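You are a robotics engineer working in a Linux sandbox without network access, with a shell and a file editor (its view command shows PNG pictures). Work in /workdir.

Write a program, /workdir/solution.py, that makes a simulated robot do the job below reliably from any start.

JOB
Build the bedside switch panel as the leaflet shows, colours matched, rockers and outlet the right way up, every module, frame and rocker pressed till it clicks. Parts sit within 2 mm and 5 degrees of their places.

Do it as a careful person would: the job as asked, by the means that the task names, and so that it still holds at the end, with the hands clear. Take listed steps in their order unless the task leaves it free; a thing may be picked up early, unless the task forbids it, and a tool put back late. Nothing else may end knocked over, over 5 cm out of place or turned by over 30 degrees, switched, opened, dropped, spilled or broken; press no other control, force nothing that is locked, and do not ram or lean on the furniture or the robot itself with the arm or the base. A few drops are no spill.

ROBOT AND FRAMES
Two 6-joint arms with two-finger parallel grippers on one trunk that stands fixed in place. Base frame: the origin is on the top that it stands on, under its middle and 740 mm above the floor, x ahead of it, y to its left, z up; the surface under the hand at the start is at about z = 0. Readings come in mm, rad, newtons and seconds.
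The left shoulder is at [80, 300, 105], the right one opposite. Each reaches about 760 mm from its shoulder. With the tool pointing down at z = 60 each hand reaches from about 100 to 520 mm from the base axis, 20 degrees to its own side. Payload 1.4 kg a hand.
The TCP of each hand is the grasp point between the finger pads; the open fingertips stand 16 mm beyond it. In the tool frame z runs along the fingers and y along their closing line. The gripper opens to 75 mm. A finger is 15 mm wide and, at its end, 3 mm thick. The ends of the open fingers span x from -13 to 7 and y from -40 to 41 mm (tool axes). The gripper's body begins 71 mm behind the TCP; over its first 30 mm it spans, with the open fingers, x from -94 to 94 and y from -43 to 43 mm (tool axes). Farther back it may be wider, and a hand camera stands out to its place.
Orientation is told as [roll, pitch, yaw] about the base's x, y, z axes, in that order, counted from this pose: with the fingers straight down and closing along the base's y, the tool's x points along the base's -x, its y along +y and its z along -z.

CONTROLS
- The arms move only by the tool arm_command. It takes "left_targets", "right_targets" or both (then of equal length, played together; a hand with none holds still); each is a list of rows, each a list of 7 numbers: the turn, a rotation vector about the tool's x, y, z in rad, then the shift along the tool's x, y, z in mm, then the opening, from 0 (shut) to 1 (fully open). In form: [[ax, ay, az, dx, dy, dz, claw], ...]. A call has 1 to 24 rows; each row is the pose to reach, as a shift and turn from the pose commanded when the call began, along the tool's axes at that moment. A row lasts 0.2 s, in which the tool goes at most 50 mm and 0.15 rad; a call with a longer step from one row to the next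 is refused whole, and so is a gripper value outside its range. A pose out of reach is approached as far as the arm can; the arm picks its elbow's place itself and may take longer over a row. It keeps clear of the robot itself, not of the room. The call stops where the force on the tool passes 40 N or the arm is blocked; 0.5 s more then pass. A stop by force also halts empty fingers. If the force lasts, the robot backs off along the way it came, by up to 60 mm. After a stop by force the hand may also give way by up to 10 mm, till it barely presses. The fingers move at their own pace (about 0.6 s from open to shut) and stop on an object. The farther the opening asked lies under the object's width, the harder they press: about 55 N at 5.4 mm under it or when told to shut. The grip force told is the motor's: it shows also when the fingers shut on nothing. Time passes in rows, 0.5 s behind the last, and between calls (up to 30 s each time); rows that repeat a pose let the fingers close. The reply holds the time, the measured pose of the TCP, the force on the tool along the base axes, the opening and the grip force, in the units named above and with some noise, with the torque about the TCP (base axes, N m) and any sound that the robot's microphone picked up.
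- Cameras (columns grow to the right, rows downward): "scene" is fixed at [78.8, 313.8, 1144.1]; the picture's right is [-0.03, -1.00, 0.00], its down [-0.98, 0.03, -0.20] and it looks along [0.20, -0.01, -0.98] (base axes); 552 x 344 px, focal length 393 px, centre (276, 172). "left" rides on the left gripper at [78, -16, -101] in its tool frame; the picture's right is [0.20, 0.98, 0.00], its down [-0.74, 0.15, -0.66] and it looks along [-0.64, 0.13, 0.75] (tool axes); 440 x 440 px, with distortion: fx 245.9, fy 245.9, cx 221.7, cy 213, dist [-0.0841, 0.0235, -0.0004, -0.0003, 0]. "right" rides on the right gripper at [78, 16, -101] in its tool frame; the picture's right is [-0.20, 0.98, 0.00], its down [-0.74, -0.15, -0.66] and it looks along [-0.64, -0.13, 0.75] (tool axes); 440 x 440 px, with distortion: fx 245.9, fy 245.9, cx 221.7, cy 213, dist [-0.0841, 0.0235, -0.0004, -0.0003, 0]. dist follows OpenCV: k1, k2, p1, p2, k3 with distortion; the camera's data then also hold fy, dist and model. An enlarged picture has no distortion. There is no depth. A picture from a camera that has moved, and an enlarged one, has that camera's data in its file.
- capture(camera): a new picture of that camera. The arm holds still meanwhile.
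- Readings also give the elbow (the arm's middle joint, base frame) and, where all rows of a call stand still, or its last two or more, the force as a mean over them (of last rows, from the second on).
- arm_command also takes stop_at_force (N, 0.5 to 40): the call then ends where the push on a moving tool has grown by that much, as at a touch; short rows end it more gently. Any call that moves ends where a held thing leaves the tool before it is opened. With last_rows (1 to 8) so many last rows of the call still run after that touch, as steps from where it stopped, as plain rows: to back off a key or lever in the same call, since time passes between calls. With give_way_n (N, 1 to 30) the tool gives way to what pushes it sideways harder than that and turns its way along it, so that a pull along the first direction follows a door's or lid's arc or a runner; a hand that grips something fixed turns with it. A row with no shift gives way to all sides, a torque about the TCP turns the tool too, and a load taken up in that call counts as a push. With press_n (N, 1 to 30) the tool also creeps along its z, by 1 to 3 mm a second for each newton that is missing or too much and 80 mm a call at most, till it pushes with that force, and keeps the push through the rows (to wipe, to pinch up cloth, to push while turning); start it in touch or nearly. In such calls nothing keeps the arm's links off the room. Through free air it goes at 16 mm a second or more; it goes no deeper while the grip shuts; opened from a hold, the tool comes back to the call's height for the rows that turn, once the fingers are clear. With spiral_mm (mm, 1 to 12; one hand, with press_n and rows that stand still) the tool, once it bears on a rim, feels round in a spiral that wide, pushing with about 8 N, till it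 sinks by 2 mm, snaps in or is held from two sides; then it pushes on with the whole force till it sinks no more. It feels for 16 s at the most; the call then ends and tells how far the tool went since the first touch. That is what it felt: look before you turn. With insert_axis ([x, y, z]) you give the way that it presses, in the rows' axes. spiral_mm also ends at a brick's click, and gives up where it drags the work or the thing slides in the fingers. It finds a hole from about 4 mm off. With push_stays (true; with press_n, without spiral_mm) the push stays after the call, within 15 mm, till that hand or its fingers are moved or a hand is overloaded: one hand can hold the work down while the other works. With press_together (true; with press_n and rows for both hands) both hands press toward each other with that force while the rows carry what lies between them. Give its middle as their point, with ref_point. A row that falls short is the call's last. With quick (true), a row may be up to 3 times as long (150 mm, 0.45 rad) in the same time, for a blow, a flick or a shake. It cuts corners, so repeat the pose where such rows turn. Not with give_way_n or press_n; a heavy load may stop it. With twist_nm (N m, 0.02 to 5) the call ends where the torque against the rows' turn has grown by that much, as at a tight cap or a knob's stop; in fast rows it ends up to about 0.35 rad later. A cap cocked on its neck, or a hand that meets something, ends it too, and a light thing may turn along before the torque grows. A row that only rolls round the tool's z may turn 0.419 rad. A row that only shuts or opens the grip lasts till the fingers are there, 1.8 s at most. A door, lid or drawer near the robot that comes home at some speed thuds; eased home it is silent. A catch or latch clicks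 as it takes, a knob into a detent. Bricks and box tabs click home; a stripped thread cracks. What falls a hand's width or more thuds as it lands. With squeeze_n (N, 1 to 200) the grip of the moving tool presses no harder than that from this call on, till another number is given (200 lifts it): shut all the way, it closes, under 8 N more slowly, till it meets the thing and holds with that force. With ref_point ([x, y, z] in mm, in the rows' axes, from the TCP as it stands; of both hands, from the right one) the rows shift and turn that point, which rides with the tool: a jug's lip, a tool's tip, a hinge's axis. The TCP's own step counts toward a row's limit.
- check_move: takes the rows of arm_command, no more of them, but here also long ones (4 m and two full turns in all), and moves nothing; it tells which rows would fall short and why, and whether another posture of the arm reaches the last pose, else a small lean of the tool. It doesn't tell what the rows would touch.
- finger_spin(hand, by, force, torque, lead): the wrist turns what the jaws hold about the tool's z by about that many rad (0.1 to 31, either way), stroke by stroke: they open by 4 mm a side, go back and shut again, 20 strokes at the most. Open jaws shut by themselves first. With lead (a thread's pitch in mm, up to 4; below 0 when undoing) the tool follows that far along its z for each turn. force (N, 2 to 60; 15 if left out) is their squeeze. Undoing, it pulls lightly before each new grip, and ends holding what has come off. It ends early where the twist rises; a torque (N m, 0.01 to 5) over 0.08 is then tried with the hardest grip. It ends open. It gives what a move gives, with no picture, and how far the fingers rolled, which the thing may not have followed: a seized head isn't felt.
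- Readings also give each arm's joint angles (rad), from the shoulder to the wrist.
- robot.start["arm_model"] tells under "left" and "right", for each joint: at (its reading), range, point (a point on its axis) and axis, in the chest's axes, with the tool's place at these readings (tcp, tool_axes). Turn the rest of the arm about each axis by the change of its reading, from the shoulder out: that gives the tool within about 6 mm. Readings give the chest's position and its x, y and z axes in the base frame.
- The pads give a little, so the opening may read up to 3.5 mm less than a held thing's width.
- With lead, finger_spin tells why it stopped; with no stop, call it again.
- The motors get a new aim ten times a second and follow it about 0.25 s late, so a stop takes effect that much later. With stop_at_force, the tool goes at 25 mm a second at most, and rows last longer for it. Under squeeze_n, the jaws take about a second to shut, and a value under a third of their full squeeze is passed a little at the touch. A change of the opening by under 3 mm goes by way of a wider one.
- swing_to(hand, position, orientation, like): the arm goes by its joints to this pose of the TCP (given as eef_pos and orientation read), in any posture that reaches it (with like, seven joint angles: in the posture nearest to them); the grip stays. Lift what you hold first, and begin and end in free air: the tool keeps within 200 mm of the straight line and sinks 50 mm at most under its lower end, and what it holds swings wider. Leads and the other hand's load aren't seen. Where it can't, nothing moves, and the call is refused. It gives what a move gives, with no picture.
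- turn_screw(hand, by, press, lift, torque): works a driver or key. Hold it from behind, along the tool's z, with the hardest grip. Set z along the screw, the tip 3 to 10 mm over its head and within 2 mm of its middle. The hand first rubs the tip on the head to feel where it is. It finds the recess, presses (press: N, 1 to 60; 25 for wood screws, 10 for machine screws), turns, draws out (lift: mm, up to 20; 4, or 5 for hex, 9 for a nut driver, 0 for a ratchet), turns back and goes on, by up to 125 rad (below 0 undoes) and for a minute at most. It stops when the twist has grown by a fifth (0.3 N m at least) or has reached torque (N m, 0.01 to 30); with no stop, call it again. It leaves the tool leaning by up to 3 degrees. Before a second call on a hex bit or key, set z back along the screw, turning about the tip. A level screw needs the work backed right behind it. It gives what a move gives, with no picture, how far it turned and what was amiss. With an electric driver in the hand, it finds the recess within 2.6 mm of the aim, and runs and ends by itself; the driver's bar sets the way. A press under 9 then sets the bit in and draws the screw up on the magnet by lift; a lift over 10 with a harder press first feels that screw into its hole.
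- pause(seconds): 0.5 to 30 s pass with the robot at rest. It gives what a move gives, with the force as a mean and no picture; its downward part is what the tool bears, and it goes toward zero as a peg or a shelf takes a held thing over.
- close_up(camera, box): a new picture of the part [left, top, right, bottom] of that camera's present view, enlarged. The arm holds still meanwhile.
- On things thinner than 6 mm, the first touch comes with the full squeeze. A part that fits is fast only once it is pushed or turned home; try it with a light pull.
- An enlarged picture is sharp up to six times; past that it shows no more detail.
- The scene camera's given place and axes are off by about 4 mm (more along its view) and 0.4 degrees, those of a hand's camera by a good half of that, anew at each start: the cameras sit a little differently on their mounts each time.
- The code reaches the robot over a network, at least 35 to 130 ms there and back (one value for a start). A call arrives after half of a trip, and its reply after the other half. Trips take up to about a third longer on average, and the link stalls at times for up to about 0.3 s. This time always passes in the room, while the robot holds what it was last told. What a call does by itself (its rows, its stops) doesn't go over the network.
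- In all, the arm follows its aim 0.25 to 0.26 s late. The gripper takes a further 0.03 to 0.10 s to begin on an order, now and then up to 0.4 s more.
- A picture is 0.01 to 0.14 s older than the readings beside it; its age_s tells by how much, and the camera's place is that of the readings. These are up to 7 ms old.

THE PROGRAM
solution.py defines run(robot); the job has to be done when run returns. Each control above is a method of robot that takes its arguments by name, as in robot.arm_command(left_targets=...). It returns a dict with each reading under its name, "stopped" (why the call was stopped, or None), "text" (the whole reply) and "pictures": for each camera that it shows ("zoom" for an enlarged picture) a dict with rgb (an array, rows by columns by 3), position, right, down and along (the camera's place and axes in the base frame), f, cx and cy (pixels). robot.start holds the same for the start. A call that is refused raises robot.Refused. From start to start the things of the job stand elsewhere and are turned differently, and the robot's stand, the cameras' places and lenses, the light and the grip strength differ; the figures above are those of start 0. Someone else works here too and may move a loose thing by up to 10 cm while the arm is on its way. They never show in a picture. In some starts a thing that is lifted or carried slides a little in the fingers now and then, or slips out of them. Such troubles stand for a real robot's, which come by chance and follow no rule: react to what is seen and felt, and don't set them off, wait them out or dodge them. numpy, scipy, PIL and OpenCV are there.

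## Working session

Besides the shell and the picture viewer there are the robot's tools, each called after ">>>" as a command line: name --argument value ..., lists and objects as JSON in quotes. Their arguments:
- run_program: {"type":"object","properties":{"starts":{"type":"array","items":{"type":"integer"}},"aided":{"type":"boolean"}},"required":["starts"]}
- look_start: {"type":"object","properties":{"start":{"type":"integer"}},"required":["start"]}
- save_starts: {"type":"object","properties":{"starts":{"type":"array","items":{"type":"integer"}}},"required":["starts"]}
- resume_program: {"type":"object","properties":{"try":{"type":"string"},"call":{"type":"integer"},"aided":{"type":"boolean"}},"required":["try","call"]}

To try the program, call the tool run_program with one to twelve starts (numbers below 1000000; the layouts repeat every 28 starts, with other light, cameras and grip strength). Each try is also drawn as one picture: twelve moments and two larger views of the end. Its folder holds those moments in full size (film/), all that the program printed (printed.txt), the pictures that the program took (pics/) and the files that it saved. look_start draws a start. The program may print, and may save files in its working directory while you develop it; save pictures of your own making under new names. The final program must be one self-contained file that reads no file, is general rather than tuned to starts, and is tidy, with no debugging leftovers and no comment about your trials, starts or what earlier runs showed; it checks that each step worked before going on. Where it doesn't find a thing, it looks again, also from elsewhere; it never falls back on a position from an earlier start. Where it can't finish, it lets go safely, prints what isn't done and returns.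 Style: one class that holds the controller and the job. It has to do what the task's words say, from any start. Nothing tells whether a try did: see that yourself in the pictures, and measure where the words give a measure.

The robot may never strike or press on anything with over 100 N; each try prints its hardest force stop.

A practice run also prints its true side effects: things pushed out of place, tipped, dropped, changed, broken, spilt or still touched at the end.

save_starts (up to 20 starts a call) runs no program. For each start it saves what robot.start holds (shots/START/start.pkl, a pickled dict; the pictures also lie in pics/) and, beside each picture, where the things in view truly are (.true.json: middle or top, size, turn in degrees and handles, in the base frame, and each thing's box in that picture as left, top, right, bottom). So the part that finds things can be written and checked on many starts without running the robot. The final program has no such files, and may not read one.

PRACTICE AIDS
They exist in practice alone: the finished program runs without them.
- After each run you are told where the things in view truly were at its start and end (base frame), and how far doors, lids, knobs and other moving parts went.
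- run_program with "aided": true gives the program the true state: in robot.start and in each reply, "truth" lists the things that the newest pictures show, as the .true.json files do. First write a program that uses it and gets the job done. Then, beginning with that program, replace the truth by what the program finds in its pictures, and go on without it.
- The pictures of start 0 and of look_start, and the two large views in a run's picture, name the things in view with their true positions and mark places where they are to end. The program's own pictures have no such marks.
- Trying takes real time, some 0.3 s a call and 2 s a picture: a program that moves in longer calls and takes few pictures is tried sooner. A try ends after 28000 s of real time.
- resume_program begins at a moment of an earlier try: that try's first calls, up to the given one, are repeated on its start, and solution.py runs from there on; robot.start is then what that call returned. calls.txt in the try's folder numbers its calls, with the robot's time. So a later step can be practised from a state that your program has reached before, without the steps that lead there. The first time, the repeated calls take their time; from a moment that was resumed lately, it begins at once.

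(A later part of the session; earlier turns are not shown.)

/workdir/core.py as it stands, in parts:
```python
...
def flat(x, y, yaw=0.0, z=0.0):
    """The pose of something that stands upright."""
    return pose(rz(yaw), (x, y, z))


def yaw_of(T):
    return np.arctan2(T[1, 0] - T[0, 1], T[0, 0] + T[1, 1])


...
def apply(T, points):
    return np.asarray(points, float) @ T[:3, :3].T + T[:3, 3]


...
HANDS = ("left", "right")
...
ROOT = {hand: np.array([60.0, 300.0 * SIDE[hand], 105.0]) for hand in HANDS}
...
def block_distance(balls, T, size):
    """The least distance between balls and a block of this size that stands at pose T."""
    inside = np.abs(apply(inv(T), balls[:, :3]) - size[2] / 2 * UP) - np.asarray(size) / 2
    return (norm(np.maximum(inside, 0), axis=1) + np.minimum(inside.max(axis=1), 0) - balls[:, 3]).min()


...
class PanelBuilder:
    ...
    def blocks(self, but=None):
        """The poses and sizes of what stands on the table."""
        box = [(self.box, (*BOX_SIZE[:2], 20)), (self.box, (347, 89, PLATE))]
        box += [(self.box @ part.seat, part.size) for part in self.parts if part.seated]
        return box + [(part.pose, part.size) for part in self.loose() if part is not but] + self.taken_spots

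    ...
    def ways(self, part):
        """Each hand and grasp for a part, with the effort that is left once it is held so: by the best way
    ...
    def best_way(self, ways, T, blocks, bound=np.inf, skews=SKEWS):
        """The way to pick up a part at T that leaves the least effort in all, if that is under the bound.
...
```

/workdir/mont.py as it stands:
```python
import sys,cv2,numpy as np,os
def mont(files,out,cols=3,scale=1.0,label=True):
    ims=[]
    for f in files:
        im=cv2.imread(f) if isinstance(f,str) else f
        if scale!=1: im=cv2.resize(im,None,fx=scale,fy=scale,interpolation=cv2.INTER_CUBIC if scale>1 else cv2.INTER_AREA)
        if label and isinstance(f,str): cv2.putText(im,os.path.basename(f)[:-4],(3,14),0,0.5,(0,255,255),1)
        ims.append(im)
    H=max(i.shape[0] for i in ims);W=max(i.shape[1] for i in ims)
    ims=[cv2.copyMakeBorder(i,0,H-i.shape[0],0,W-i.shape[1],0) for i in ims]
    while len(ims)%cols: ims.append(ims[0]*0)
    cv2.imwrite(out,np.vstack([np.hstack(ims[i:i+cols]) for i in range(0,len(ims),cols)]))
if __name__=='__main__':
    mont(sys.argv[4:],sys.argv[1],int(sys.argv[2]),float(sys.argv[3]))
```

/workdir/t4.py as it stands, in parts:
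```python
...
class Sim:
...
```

```bash
cd /workdir && cat src/p5*.py; sed -n '470,503p' runs/042_start7020/calls.txt | cut -c1-150
```

```text
    # Looking.

    def lens(self, hand, q):
        """The hand's camera at posture q, without a picture."""
        return Record(**{**vars(self.arms[hand].lens), "T": self.tool(hand, q) @ self.arms[hand].lens.T})

    def look(self, hand, centre=None, radius=None):
        """A picture from the hand's camera; given a centre, a close-up of the ball around it."""
        arm, q = self.arms[hand], self.posture(hand)
        if centre is None:
            picture = self.listen(self.robot.capture(camera=hand))["pictures"][hand]
        else:
            lens = self.lens(hand, q)
            half = np.clip(lens.f * radius / norm(centre - lens.T[:3, 3]), 40, lens.size.min() / 2 - 1)
            middle = np.clip(project(lens, centre), half, lens.size - half)
            box = [int(edge) for edge in np.r_[middle - half, middle + half]]
            picture = self.listen(self.robot.close_up(camera=hand, box=box))["pictures"]["zoom"]
        view = make_view(picture, inv(chain(hand, q).tool) @ camera_pose(picture))
        view.T[:3, 3] += 0 if arm.shift is None else arm.shift
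        solids = hand_solids(self.width(hand))
        view.hand, view.mount, view.hand_shape, view.hidden = hand, view.T, shape(solids), hidden_by(view, solids)
        view.close_ups = []
        self.align(view)
        return view

    def enlarged(self, view, points):
        """A close-up that shows these points of the newest view, taken now unless there is one already."""
        for close_up in view.close_ups:
            if in_sight(close_up, points).all():
                return close_up
        middle = points.mean(axis=0)
        view.close_ups.append(self.look(view.hand, middle, max(0.37 * norm(middle - view.T[:3, 3]), 80)))
        return view.close_ups[-1]

    def align(self, view):
        """Sets the newest view where the present estimate puts the hand."""
        view.tool = self.tool(view.hand)
        view.T, view.fingers = view.tool @ view.mount, [(view.hand_shape, view.tool)]

    def measure_mount(self, hand):
        """Finds from a picture of the open fingers how the camera really sits on the hand."""
        view = self.look(hand, apply(self.tool(hand), (-10, 0, -8)), 68)
        seen = fit(view, view.hand_shape, view.tool, spread(view.tool, 2.2, 0.002), rounds=4)
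        if seen.score > 0.3:
            self.arms[hand].shift = -(inv(view.tool) @ seen.T)[:3, 3]

    @property
    def box(self):
        return flat(*self.state[BOX])

    def panel(self):
        """The shape of the box with the parts that have clicked home."""
        return joined([(self.bare_box, np.eye(4))] + [(part.shape, part.seat) for part in self.parts if part.seated])

    def uncertainty(self, view, T, is_box=False):
        """How errors of the state would shift a thing at T as the view shows it, and that shift's covariance."""
        errors = self.state[ERRORS[view.hand]]
        H = np.zeros((6, len(self.state)))
        H[:, ERRORS[view.hand]] = -sensitivity(view.hand, self.posture(view.hand) + errors[:6], T[:3, 3] - errors[8:])
        H[[0, 1, 5], BOX] = np.eye(3) * is_box
        return H, H @ self.doubt @ H.T + spread(T, 1.0, 0.006, view.tool[:3, 3])

    def learn(self, view, seen):
        """Refines the estimate of the box and of the arm's errors from a fit; gives the box as seen."""
        H, covariance = self.uncertainty(view, self.box, is_box=True)
        gain, in_hand = self.doubt @ H.T @ inv(covariance + seen.covariance), inv(view.tool) @ seen.T
        self.state += gain @ gap(self.box, seen.T)
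        self.doubt -= gain @ H @ self.doubt
        self.arms[view.hand].calibrated = True
        self.align(view)
        for part in self.parts:
            self.update_pose(part)
        return view.tool @ in_hand

    def sight_box(self, view, front=None):
        """Measures the box where it is expected; None if it doesn't show there."""
        self.doubt[BOX, BOX] += np.diag([1.0, 1.0, 0.004]) ** 2
        covariance = self.uncertainty(view, self.box, is_box=True)[1]
        seen = fit(view, self.panel(), self.box, covariance, view.fingers, front, rounds=4)
        return self.learn(view, seen) if seen.score > 0.42 and seen.length > 450 else None

    def find_box(self, view):
        """Searches a whole picture for the box."""
        model, yaws = self.panel(), np.arange(-np.pi, 0, 0.09)
        guesses = candidates(view, skin(model, BOX_SIZE, 3.0, 0.05), 6, yaws, 3, view.T[1, 3], 520)
        fits = [fit(view, model, T, spread(T, (18, 6, 6), (0.03, 0.03, 0.05)), view.fingers, rounds=4, limit=300)
                for _, guess in guesses for T in (guess, guess @ flat(0, 0, np.pi))]
        best = max((seen for seen in fits if seen.length > 250), key=lambda seen: seen.score, default=None)
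        if best and best.score > 0.45 and best.length > 1100:
            self.state[BOX] = *best.T[:2, 3], yaw_of(best.T)
            self.doubt[BOX, :] = self.doubt[:, BOX] = 0
            self.doubt[BOX, BOX] = np.diag([100, 100, 0.3]) ** 2
            self.box_found = True
            self.learn(view, best)

    def surroundings(self, part, near, reach):
        """The shapes and poses of the known things around a place, but for this part."""
        things = [(other.shape, other.pose) for other in self.loose()
                  if other is not part and norm(other.pose[:2, 3] - near[:2]) < reach + other.size[1] / 2]
        by_box = block_distance(np.array([(*near[:2], 5, reach)]), self.box, BOX_SIZE) < 0
        return things + [(self.panel(), self.box)] * int(by_box)

    def recognise(self, view, part, guess, shift, turn, lean=0.003):
        """Measures a part that lies near the guess, give or take a shift, a turn and a lean; None if it doesn't."""
        def rated(seen):
            """A frame's hole shows what it lies on, and only a part's face has a pattern to go by."""
            seen.patterned = seen.T[2, 2] > 0.7 and (part.kind != "frame" or lean < 0.01)
            seen.alike = likeness(view, part, seen.T) if seen.patterned else 0.56
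            seen.merit = 2 * seen.score + seen.alike
            return seen

        def fitted(T, tilt):
            shifts, turns = (shift, shift, 0.3 + 30 * lean), (tilt, tilt, turn)
            own = spread(pose(place=T[:3, 3]), shifts, turns, apply(T, part.middle))
            return rated(fit(view, part.shape, T, self.uncertainty(view, T)[1] + own, others, limit=300))

        others = view.fingers + self.surroundings(part, apply(guess, part.middle), 70)
        first = fitted(guess, lean)
        if lean > 0.01:
            lying = fitted(levelled(part, first.T), 0.05 if part.kind == "module" else 0.01)
            first = lying if lying.merit > first.merit - 0.15 else first
        turned = [first.T @ flat(0, 0, k * QUARTER) for k in range(1, 4 // len(part.turns)) if first.patterned]
        seen = max([first] + [rated(fit(view, part.shape, T, spread(T, 1.5, 0.02), others, limit=300))
                              for T in turned if likeness(view, part, T) > 0.25], key=lambda seen: seen.merit)
        rivals = [likeness(view, other, seen.T) for other in self.parts if seen.patterned and other.size == part.size]
        if seen.score < 0.37 or seen.merit < 1.3 or seen.alike < max([0.3] + rivals) - 0.02:
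            return None
        level = seen.T[2, 2] > 0.995 and seen.T[2, 3] < 9
        return Record(part=part, merit=seen.merit, hand=view.hand, q=self.posture(view.hand), level=level,
                      eye=view.mount[:3, 3], T=inv(view.tool) @ seen.T, seen=seen.T)

    def note(self, sighting):
        """Takes a sighting as a part's pose. One that lies in its place is pressed; after two vain presses, it
        counts as loose, and is put in anew."""
        part = sighting.part
        part.placed, part.box = part.presses < 2 and self.in_place(part, inv(self.box) @ sighting.seen), None
        part.pose, part.sighting = None, None if part.placed else sighting
        self.update_pose(part)

    def in_place(self, part, T):
        misses = [gap(part.seat @ flat(0, 0, turn * QUARTER), T) for turn in part.turns]
        return any(norm(miss[:2]) < 2.5 and miss[2] < part.inside and norm(miss[3:]) < 0.12 for miss in misses)

    def lose(self, part, near):
        part.last_seen, part.pose, part.sighting, part.placed = near, None, None, False

    def update_pose(self, part):
        """Puts a part where it was last seen; one that stands on the table is put on it along that line of sight."""
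        if part.sighting:
            tool = self.tool(part.sighting.hand, part.sighting.q)
            eye, T = apply(tool, part.sighting.eye), tool @ part.sighting.T
            ray = apply(T, part.face * UP) - eye
            part.pose = flat(*(eye + ray * (part.face - eye[2]) / ray[2])[:2], yaw_of(T)) if part.sighting.level else T

    def loose(self):
        return [part for part in self.parts if part.pose is not None]

    def blocks(self, but=None):
        """The poses and sizes of what stands on the table."""
        box = [(self.box, (*BOX_SIZE[:2], 20)), (self.box, (347, 89, PLATE))]
        box += [(self.box @ part.seat, part.size) for part in self.parts if part.seated]
        return box + [(part.pose, part.size) for part in self.loose() if part is not but] + self.taken_spots

    def occupied(self, T):
        return any(block_distance(np.array([[*T[:2, 3], 5, 8]]), *block) < 0 for block in self.blocks())

    def guesses(self, view, part):
        """The likeliest poses, free and in full view, in which a part stands on the table, with its rim there."""
        yaws = np.arange(0, 2 * np.pi / len(part.turns), np.pi / 12)
        rim = np.c_[rect(0, 0, *np.add(part.size[:2], 10)), np.full(4, part.face)]
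        return [(T, apply(T, rim)) for score, T in candidates(view, part.skin, 3, yaws, 24, self.box[1, 3], 440)
                if score > 0.42 and not self.occupied(T) and in_sight(view, apply(T, rim)).all()][:5]

    def scan(self, view):
        """Searches a whole picture for missing parts that stand on the table, and checks each find in a close-up."""
        missing = [part for part in self.parts if part.pose is None and not part.placed]
        frames = [part for part in missing if part.kind == "frame"]
        for group in (frames[:1], [part for part in missing if part.kind != "frame"]):
            sightings = [self.recognise(self.enlarged(view, rim), part, guess, 4, 0.15)
                         for part in group for guess, rim in self.guesses(view, part)]
            for sighting in sorted(filter(None, sightings), key=lambda sighting: -sighting.merit):
                if sighting.part.kind == "frame":
                    sighting.part = next((frame for frame in frames if frame.pose is None), frames[0])
                if sighting.part.pose is None and not self.occupied(sighting.seen):
                    self.note(sighting)

    def hunt(self, view, part, near, reach):
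        """Searches a whole picture for a part that may lie any way up around a place; None if it doesn't show."""
        scene = joined([(self.bare_box, lifted(self.box, -100))] + self.surroundings(part, near, 1.5 * reach))
        sightings = [self.recognise(self.enlarged(view, apply(guess, part.corners)), part, guess, 4, 0.12, 0.12)
                     for guess in stray_poses(view, part, scene, near, reach, 6)
                     if in_sight(view, apply(guess, part.corners)).mean() > 0.7]
        return max(filter(None, sightings), key=lambda sighting: sighting.merit, default=None)

    def vantage(self, hands, cells, weights):
        """The high posture from which one of these hands sees the most of the weighted cells."""
        options = []
        for hand in hands:
            balls, obstacles = self.outline(hand, OPEN), self.obstacles(hand, parked=True)
            for side, turn, pitch in product((1, -1), np.arange(-1.2, 1.3, 0.2), (0, 0.16)):
                q = VANTAGE * [1, 1, 1, 1, side, side] + [turn + self.random.uniform(-0.1, 0.1), 0, pitch, pitch, 0, 0]
                if self.room(hand, q, balls, obstacles).least > 10:
                    lens = self.lens(hand, q)
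                    pixels = project(lens, cells)
                    shown = within(lens, pixels, 25) & (pixels[:, 1] < 170 + 0.5 * np.abs(pixels[:, 0] - 220))
                    shown &= norm(cells[:, :2] - lens.T[:2, 3], axis=1) < 360
                    gain = (weights * shown).sum() * (1.0 if hand == self.active else 0.6)
                    options.append((gain, hand, q, shown))
        return max(options, key=lambda option: option[0])[1:]

    def overviews(self, count, hands=HANDS, near=None):
        """Whole pictures of the table, or of a place on it, from one high posture after another."""
        cells = np.stack(np.meshgrid(np.arange(50, 610, 25), np.arange(-500, 900, 25), 20), axis=-1).reshape(-1, 3)
        unseen = np.ones(len(cells))
        for _ in range(count):
            if near is not None:
                weights = np.exp(-norm(cells[:, :2] - near[:2], axis=1) / 70)
            elif self.box_found:
                weights = np.abs(cells[:, 1] - self.box[1, 3]) < 400
            else:
                weights = (np.abs(cells[:, 0] - 270) < 100) & (np.abs(cells[:, 1] - 200) < 400)
            hand, q, shown = self.vantage(hands, cells, weights * unseen)
            unseen[shown] *= 0.15
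            arm = self.arms[hand]
            self.make_room(hand)
            self.travel(hand, q, None if arm.load else OPEN if arm.shift is None else 0)
            if arm.shift is None and not arm.load:
                self.measure_mount(hand)
                self.grip(hand, 0)
            view = self.look(hand)
            view.tones = tones(view)
            if not self.box_found or self.sight_box(view) is None:
                self.find_box(view)
            if self.box_found:
                yield view

    def survey(self):
        """Finds the box and the parts. The frames go to the gangs in the order in which they lie."""
        for view in self.overviews(12):
            self.scan(view)
            self.set_limits()
            if len(self.loose()) == len(self.parts):
                break
        frames = [part for part in self.loose() if part.kind == "frame"]
        row = sorted(frames, key=lambda frame: self.box[1, 0] * frame.pose[1, 3])
        for frame, found in zip(frames, [(frame.pose, frame.sighting) for frame in row]):
            frame.pose, frame.sighting = found

    def search(self, part):
        """Looks for a part around the place where it was last seen, and then all over the table.

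        If that fails, it may have been taken for another, so the weakly recognised parts are sought anew.
        """
        for near, count in ((part.last_seen, 0 if part.last_seen is None else 4), (None, 10)):
            for tries, view in enumerate(self.overviews(count, near=near)):
                self.scan(view)
                if part.pose is None and near is not None:
                    sighting = self.hunt(view, part, near, 150 + 30 * tries)
                    if sighting:
                        self.note(sighting)
                if part.pose is not None or part.placed:
                    return
        for other in self.loose():
            if other.kind != "frame" and other.sighting and other.sighting.merit < 1.6:
                self.lose(other, apply(other.pose, other.middle))
        raise RuntimeError("it is nowhere to be seen")

    def set_limits(self):
        """The hands keep to the area that the kit takes up, as nothing else is known to be free."""
        y = [part.pose[1, 3] for part in self.loose()] + [self.box[1, 3] - 250, self.box[1, 3] + 250]
        x = [part.pose[0, 3] for part in self.loose() if part.kind == "frame"] + [self.box[0, 3] + 150]
        self.limits = Record(left=max(y) + MARGIN, right=min(y) - MARGIN, far=max(x) + 48)
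470 1037.7 s arm_command
471 1038.5 s arm_command
472 1043.6 s arm_command
473 1046.2 s arm_command
474 1047.4 s arm_command
475 1048.5 s arm_command
476 1049.7 s arm_command
477 1051.3 s arm_command
478 1052.8 s arm_command
479 1053.2 s check_move
480 1057.4 s arm_command
481 1057.5 s check_move
482 1062.9 s arm_command
483 1064.6 s arm_command
484 1064.7 s close_up
485 1064.8 s capture
486 1065.7 s close_up
487 1067.7 s check_move
488 1073.1 s arm_command
489 1074.8 s arm_command
490 1074.9 s check_move
491 1080.2 s arm_command
492 1083.0 s arm_command
493 1083.1 s capture
494 1083.5 s close_up
495 1084.8 s check_move
496 1086.0 s arm_command
497 1086.1 s capture
498 1086.5 s close_up
499 1087.9 s check_move
500 1089.0 s arm_command
501 1089.1 s capture
502 1089.5 s close_up
503 1091.0 s check_move
```

```bash
cd /workdir && P=runs/042_start7020/pics; python3 mont.py v/o.png 3 0.9 $P/000_scene.png $P/540_zoom.png $P/541_right.png $P/542_zoom.png $P/549_left.png $P/550_zoom.png
```

```text
(no output)
```

View /workdir/v/o.png

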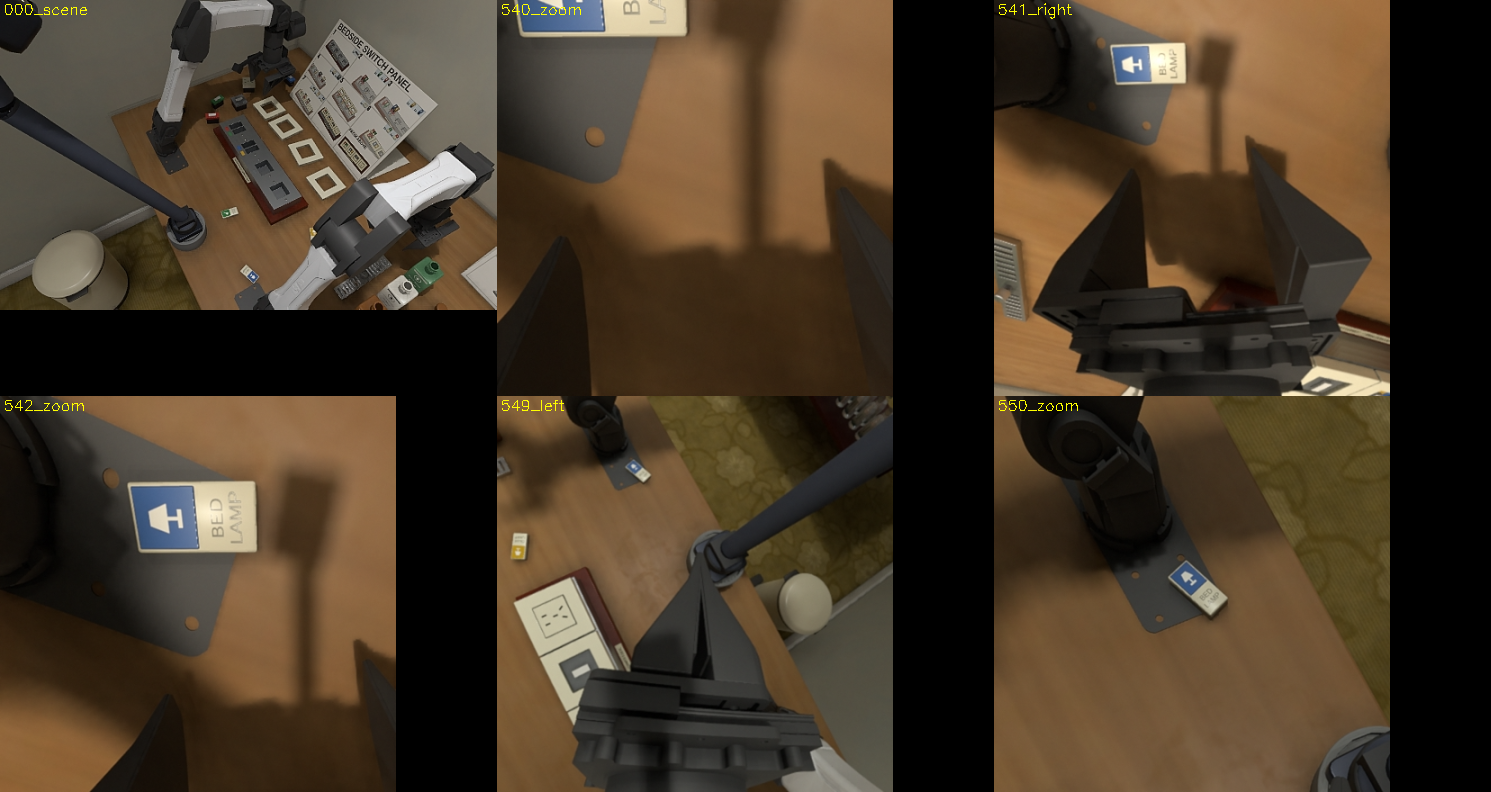

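```bash
cd /workdir; cat t4.py; cat dev.py | head -80; ls; nproc
```

```text
"""planner study on true layouts"""
from dev import *
def true_clear(b,h,q,balls,y0):
    w,l,f=arm_balls(b.true_arm(h,q),balls); x,y,z,r=np.r_[w,l[-1:]].T
    wall=(y0+460-y-r).min()
    dy=np.maximum(np.maximum(y0-205-y,y-y0-235),0); dx=(535+.44*z-x)*.915
    leaf=(np.where(z>295+r,999,np.where(dy>0,np.hypot(dy,np.maximum(dx,0)),dx))-r).min()
    bot=block_distance(np.c_[x,y,z,r],flat(345,y0-495),(200,50,130))
    return np.array([wall,leaf,bot])
class Sim:
    def __init__(S,s):
        L=layout(s); b=S.b=PanelBuilder(Record(start=pickle.load(open(f'shots/{s}/start.pkl','rb'))))
        b.state[BOX]=*L['box'][:2,3],yaw_of(L['box']); b.box_found=True; S.y0=min((0,50,100,300,400),key=lambda y:abs(y-L['box'][1,3]))
        S.rng=np.random.default_rng(s+int(os.environ.get('SEED',0))); b.state[:22]+=.8*S.rng.multivariate_normal(np.zeros(22),b.doubt[:22,:22])
        for p in b.parts: p.pose=L.get(p.name)
        b.set_limits(); S.worst=np.full(3,999.); S.Q={h:PARKED for h in HANDS}; b.posture=lambda h:S.Q[h]; S.w=75; b.width=lambda h:S.w
    def go(S,h,T,balls):
        b=S.b; S.Q[HANDS[h=='left']]=PARKED; b.active=h; q=b.reach(h,T,True); u,o=b.route(h,S.Q[h],q,balls); path=[S.Q[h]]+u+o; S.Q[h]=q
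        for u,v in zip(path,path[1:]):
            for m in np.linspace(u,v,5): S.worst=np.minimum(S.worst,true_clear(b,h,m,balls,S.y0))
    def do(S,p):
        b=S.b; txt=p.name[:2]+p.kind[0]+':'
        try:
          for k in range(6):
            w=b.best_way(b.ways(p),p.pose,b.blocks(p))
            if w is None: txt+='NOGRASP'; break
            p.tried.append(w); h=w.hand; a=b.arms[h]; G=p.pose@w.grip; B=hand_balls(h,w.opening); S.go(h,lifted(G,HOVER),B); S.worst=np.minimum(S.worst,true_clear(b,h,b.aim(h,G),B,S.y0))
            a.load,a.held,S.w=p,inv(w.grasp.T),w.grasp.width; p.pose=None; sk=norm(gap(w.grip,w.grasp.T)[3:])
            txt+=h[0].upper()+('%d'%round(lean_of(G)*10) if lean_of(G)>.05 else '')+('s%d'%round(sk*10) if sk>.01 else '')+('(%.0f)'%w.effort if w.effort>11 else '')
            ways=b.ways(p); e,goal=b.seating(h,p,w.grasp.T,S.w,b.obstacles(h,True)); balls=b.outline(h)
            if e<min(way.detour-way.toll for way in ways)+1 and not(sk>.01 and S.w>22):
                S.go(h,lifted(b.box@goal@inv(a.held),p.entry+16),balls); a.load=None; p.seated=True; break
            T,p_=b.free_spot(h,ways); S.go(h,lifted(T@inv(a.held),HOVER),balls); p.pose=p_; a.load=None; txt+='>'
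        except RuntimeError as e: txt+=' ERR '+str(e); b.arms['left'].load=b.arms['right'].load=None
        return txt
if __name__=='__main__':
  for s in [int(a) for a in sys.argv[1:]] or range(28):
    t=time.time(); S=Sim(s); out=[S.do(p) for p in S.b.parts if p.pose is not None]
    print(s,S.y0,' '.join(o for o in out if '>' in o or '(' in o or len(o)>8),'| clear',S.worst.round(),'%.0fs'%(time.time()-t),flush=True)
"""offline helpers"""
import pickle,json,glob,os,time,sys
from core import *
np.set_printoptions(precision=2,suppress=True,linewidth=170)
NAMES={'red switch module':'red module','green switch module':'green module','blue switch module':'blue module','yellow switch module':'yellow module','grey switch module':'grey module','outlet module':'outlet','do-not-disturb rocker':'red rocker','make-up-room rocker':'green rocker','bed lamp rocker':'blue rocker','desk lamp rocker':'yellow rocker','master rocker':'grey rocker','switch box':'box'}
def layout(s):
    seen=[]
    for f in glob.glob(f'shots/{s%28}/pics/*.true.json'): seen+=json.load(open(f))['things']
    if os.path.exists('extra.json'): seen+=json.load(open('extra.json')).get(str(s%28),[])
    out={}; fr=set()
    for t in seen:
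        T=flat(*t['centre'][:2],np.radians(t['yaw']))
        if t['name']=='cover frame': fr.add((t['centre'][1],t['centre'][0],t['yaw']))
        elif t['name'] in NAMES: out[NAMES[t['name']]]=T
    for k,(y,x,a) in enumerate(sorted(fr,reverse=True)): out[f'frame {k+1}']=flat(x,y,np.radians(a))
    return out
def overlay(view,fits,s=1.5,text=''):
    im=cv2.resize(view.rgb[...,::-1].astype(np.uint8),None,fx=s,fy=s,interpolation=cv2.INTER_CUBIC)
    for r in fits:
        for p,f in zip(getattr(r,'pixels',[]),getattr(r,'found',[])):
            cv2.circle(im,tuple(int(x) for x in (p+.5)*s*4),3,(0,255,0) if f>.3 else (0,0,255),-1,cv2.LINE_AA,2)
    for i,l in enumerate(text.split('\n')): cv2.putText(im,l,(3,14+14*i),0,.45,(0,255,255),1)
    return im
def load_views(run):
    d=sorted(glob.glob(f'runs/{run}*'))[-1]; V=pickle.load(open(d+'/views.pkl','rb'))
    for v in V:
        if 'rgb' not in v: v['rgb']=cv2.imread(d+'/view%03d.png'%v['no'])[...,::-1]
    return V
def as_view(d):
    rgb=d['rgb'].astype(np.float32)
    v=Record(T=d['T'],f=d['f'],centre=d['centre'],k=d['k'],rgb=rgb,image=cv2.GaussianBlur(rgb,(0,0),0.7),size=np.array(rgb.shape[1::-1]),hand=d['hand'],mount=d['mount'],tool=d['tool'])
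    v.hand_shape=shape(hand_solids(d['w'])); v.fingers=[(v.hand_shape,v.tool)]; v.hidden=hidden_by(Record(**{**vars(v),'T':v.mount}),hand_solids(d['w']))
    return v
a.py
around.sh
build.sh
cal.py
core.py
crop.py
det.sh
dev.py
dims.py
drop.py
ed.py
exp0.py
extra.json
flow.sh
h1.py
h2.py
h3.py
h4.py
h5.py
h6.py
h7.py
h8.pkl
h8.py
h9.py
harvest.py
lab.py
lg.sh
lib0.py
mk.sh
mont.py
o1.py
o2.py
o3.npy
o3.py
o4.py
old
pics
pr.sh
refine.py
res.py
runs
shots
snaps.py
solution.py
src
start0
stats.py
sv.py
t1.py
t2.py
t3.py
t4.py
t5.py
t6.py
tail.py
tools.py
v
vis0.py
x1.py
x2.py
x3.py
x4.py
x5.py
x6.py
x7.py
x8.py
2
```

```bash
cd /workdir && cat > t7.py <<'E'
"""how often does a shifted part have no grasp?"""
from t4 import *
out=[]
for s in range(int(sys.argv[1]),28,2):
    S=Sim(s); b=S.b; rng=np.random.default_rng(s)
    for p in b.parts:
        if p.pose is None: p.seated=True; continue
        P=p.pose; n=0
        for _ in range(40):
            a=rng.uniform(0,2*np.pi); d=rng.uniform(40,100)
            T=flat(P[0,3]+d*np.cos(a),P[1,3]+d*np.sin(a),yaw_of(P)+rng.uniform(-.4,.4))
            g=np.array([(x,y,5,1) for x in np.linspace(-.5,.5,5)*p.size[0] for y in np.linspace(-.5,.5,5)*p.size[1]]); g[:,:3]=apply(T,g[:,:3])
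            if min(block_distance(g,*k) for k in b.blocks(p))<0 or g[:,0].max()>530 or g[:,0].min()<-30 or g[:,1].max()>S.y0+440: continue
            if norm(g[:,:2],axis=1).min()<57 or min(norm(g[:,:2]-ROOT[h][:2],axis=1).min() for h in HANDS)<40: continue
            p.pose=T; w=b.best_way(b.ways(p),T,b.blocks(p))
            out.append((s,S.y0,p.name,*T[:2,3],yaw_of(T),np.inf if w is None else w.effort))
            if w is None: print(s,S.y0,p.name,P[:2,3].round(),'->',T[:2,3].round(),round(np.degrees(yaw_of(T))),'limits',round(b.limits.left),round(b.limits.right),round(b.limits.far),flush=True)
            n+=1
            if n==4: break
        p.pose=None; p.seated=True
print(len(out),sum(o[-1]==np.inf for o in out))
pickle.dump(out,open(f'/tmp/t7_{sys.argv[1]}.pkl','wb'))
E
export OMP_NUM_THREADS=1; (timeout 560 python3 t7.py 0 > /tmp/t7_0.txt 2>&1 &  timeout 560 python3 t7.py 1 > /tmp/t7_1.txt 2>&1; wait); cat /tmp/t7_0.txt /tmp/t7_1.txt
```

```text
6 100 green rocker [ 113. -158.] -> [  93. -236.] -62 limits 515 -301 523
8 0 red module [159. 169.] -> [113. 257.] 0 limits 433 -440 506
12 100 yellow module [100. 474.] -> [ 78. 420.] 1 limits 529 -299 508
18 300 green rocker [127. 164.] -> [ 87. 207.] -94 limits 709 -110 500
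22 0 red module [139. 186.] -> [104. 225.] 165 limits 441 -393 529
22 0 red module [139. 186.] -> [ 67. 160.] 163 limits 441 -393 529
22 0 blue rocker [ 234. -338.] -> [ 151. -320.] 127 limits 441 -393 529
26 100 blue rocker [ 103. -162.] -> [  83. -211.] 21 limits 537 -282 520
829 8
11 300 red module [ 82. 455.] -> [ 37. 412.] 170 limits 734 -117 528
25 300 green rocker [116. 163.] -> [129. 240.] -1 limits 729 -62 516
797 2
```

```bash
cd /workdir; cmp solution.py old/solution_042.py
```

```text
(no output)
```

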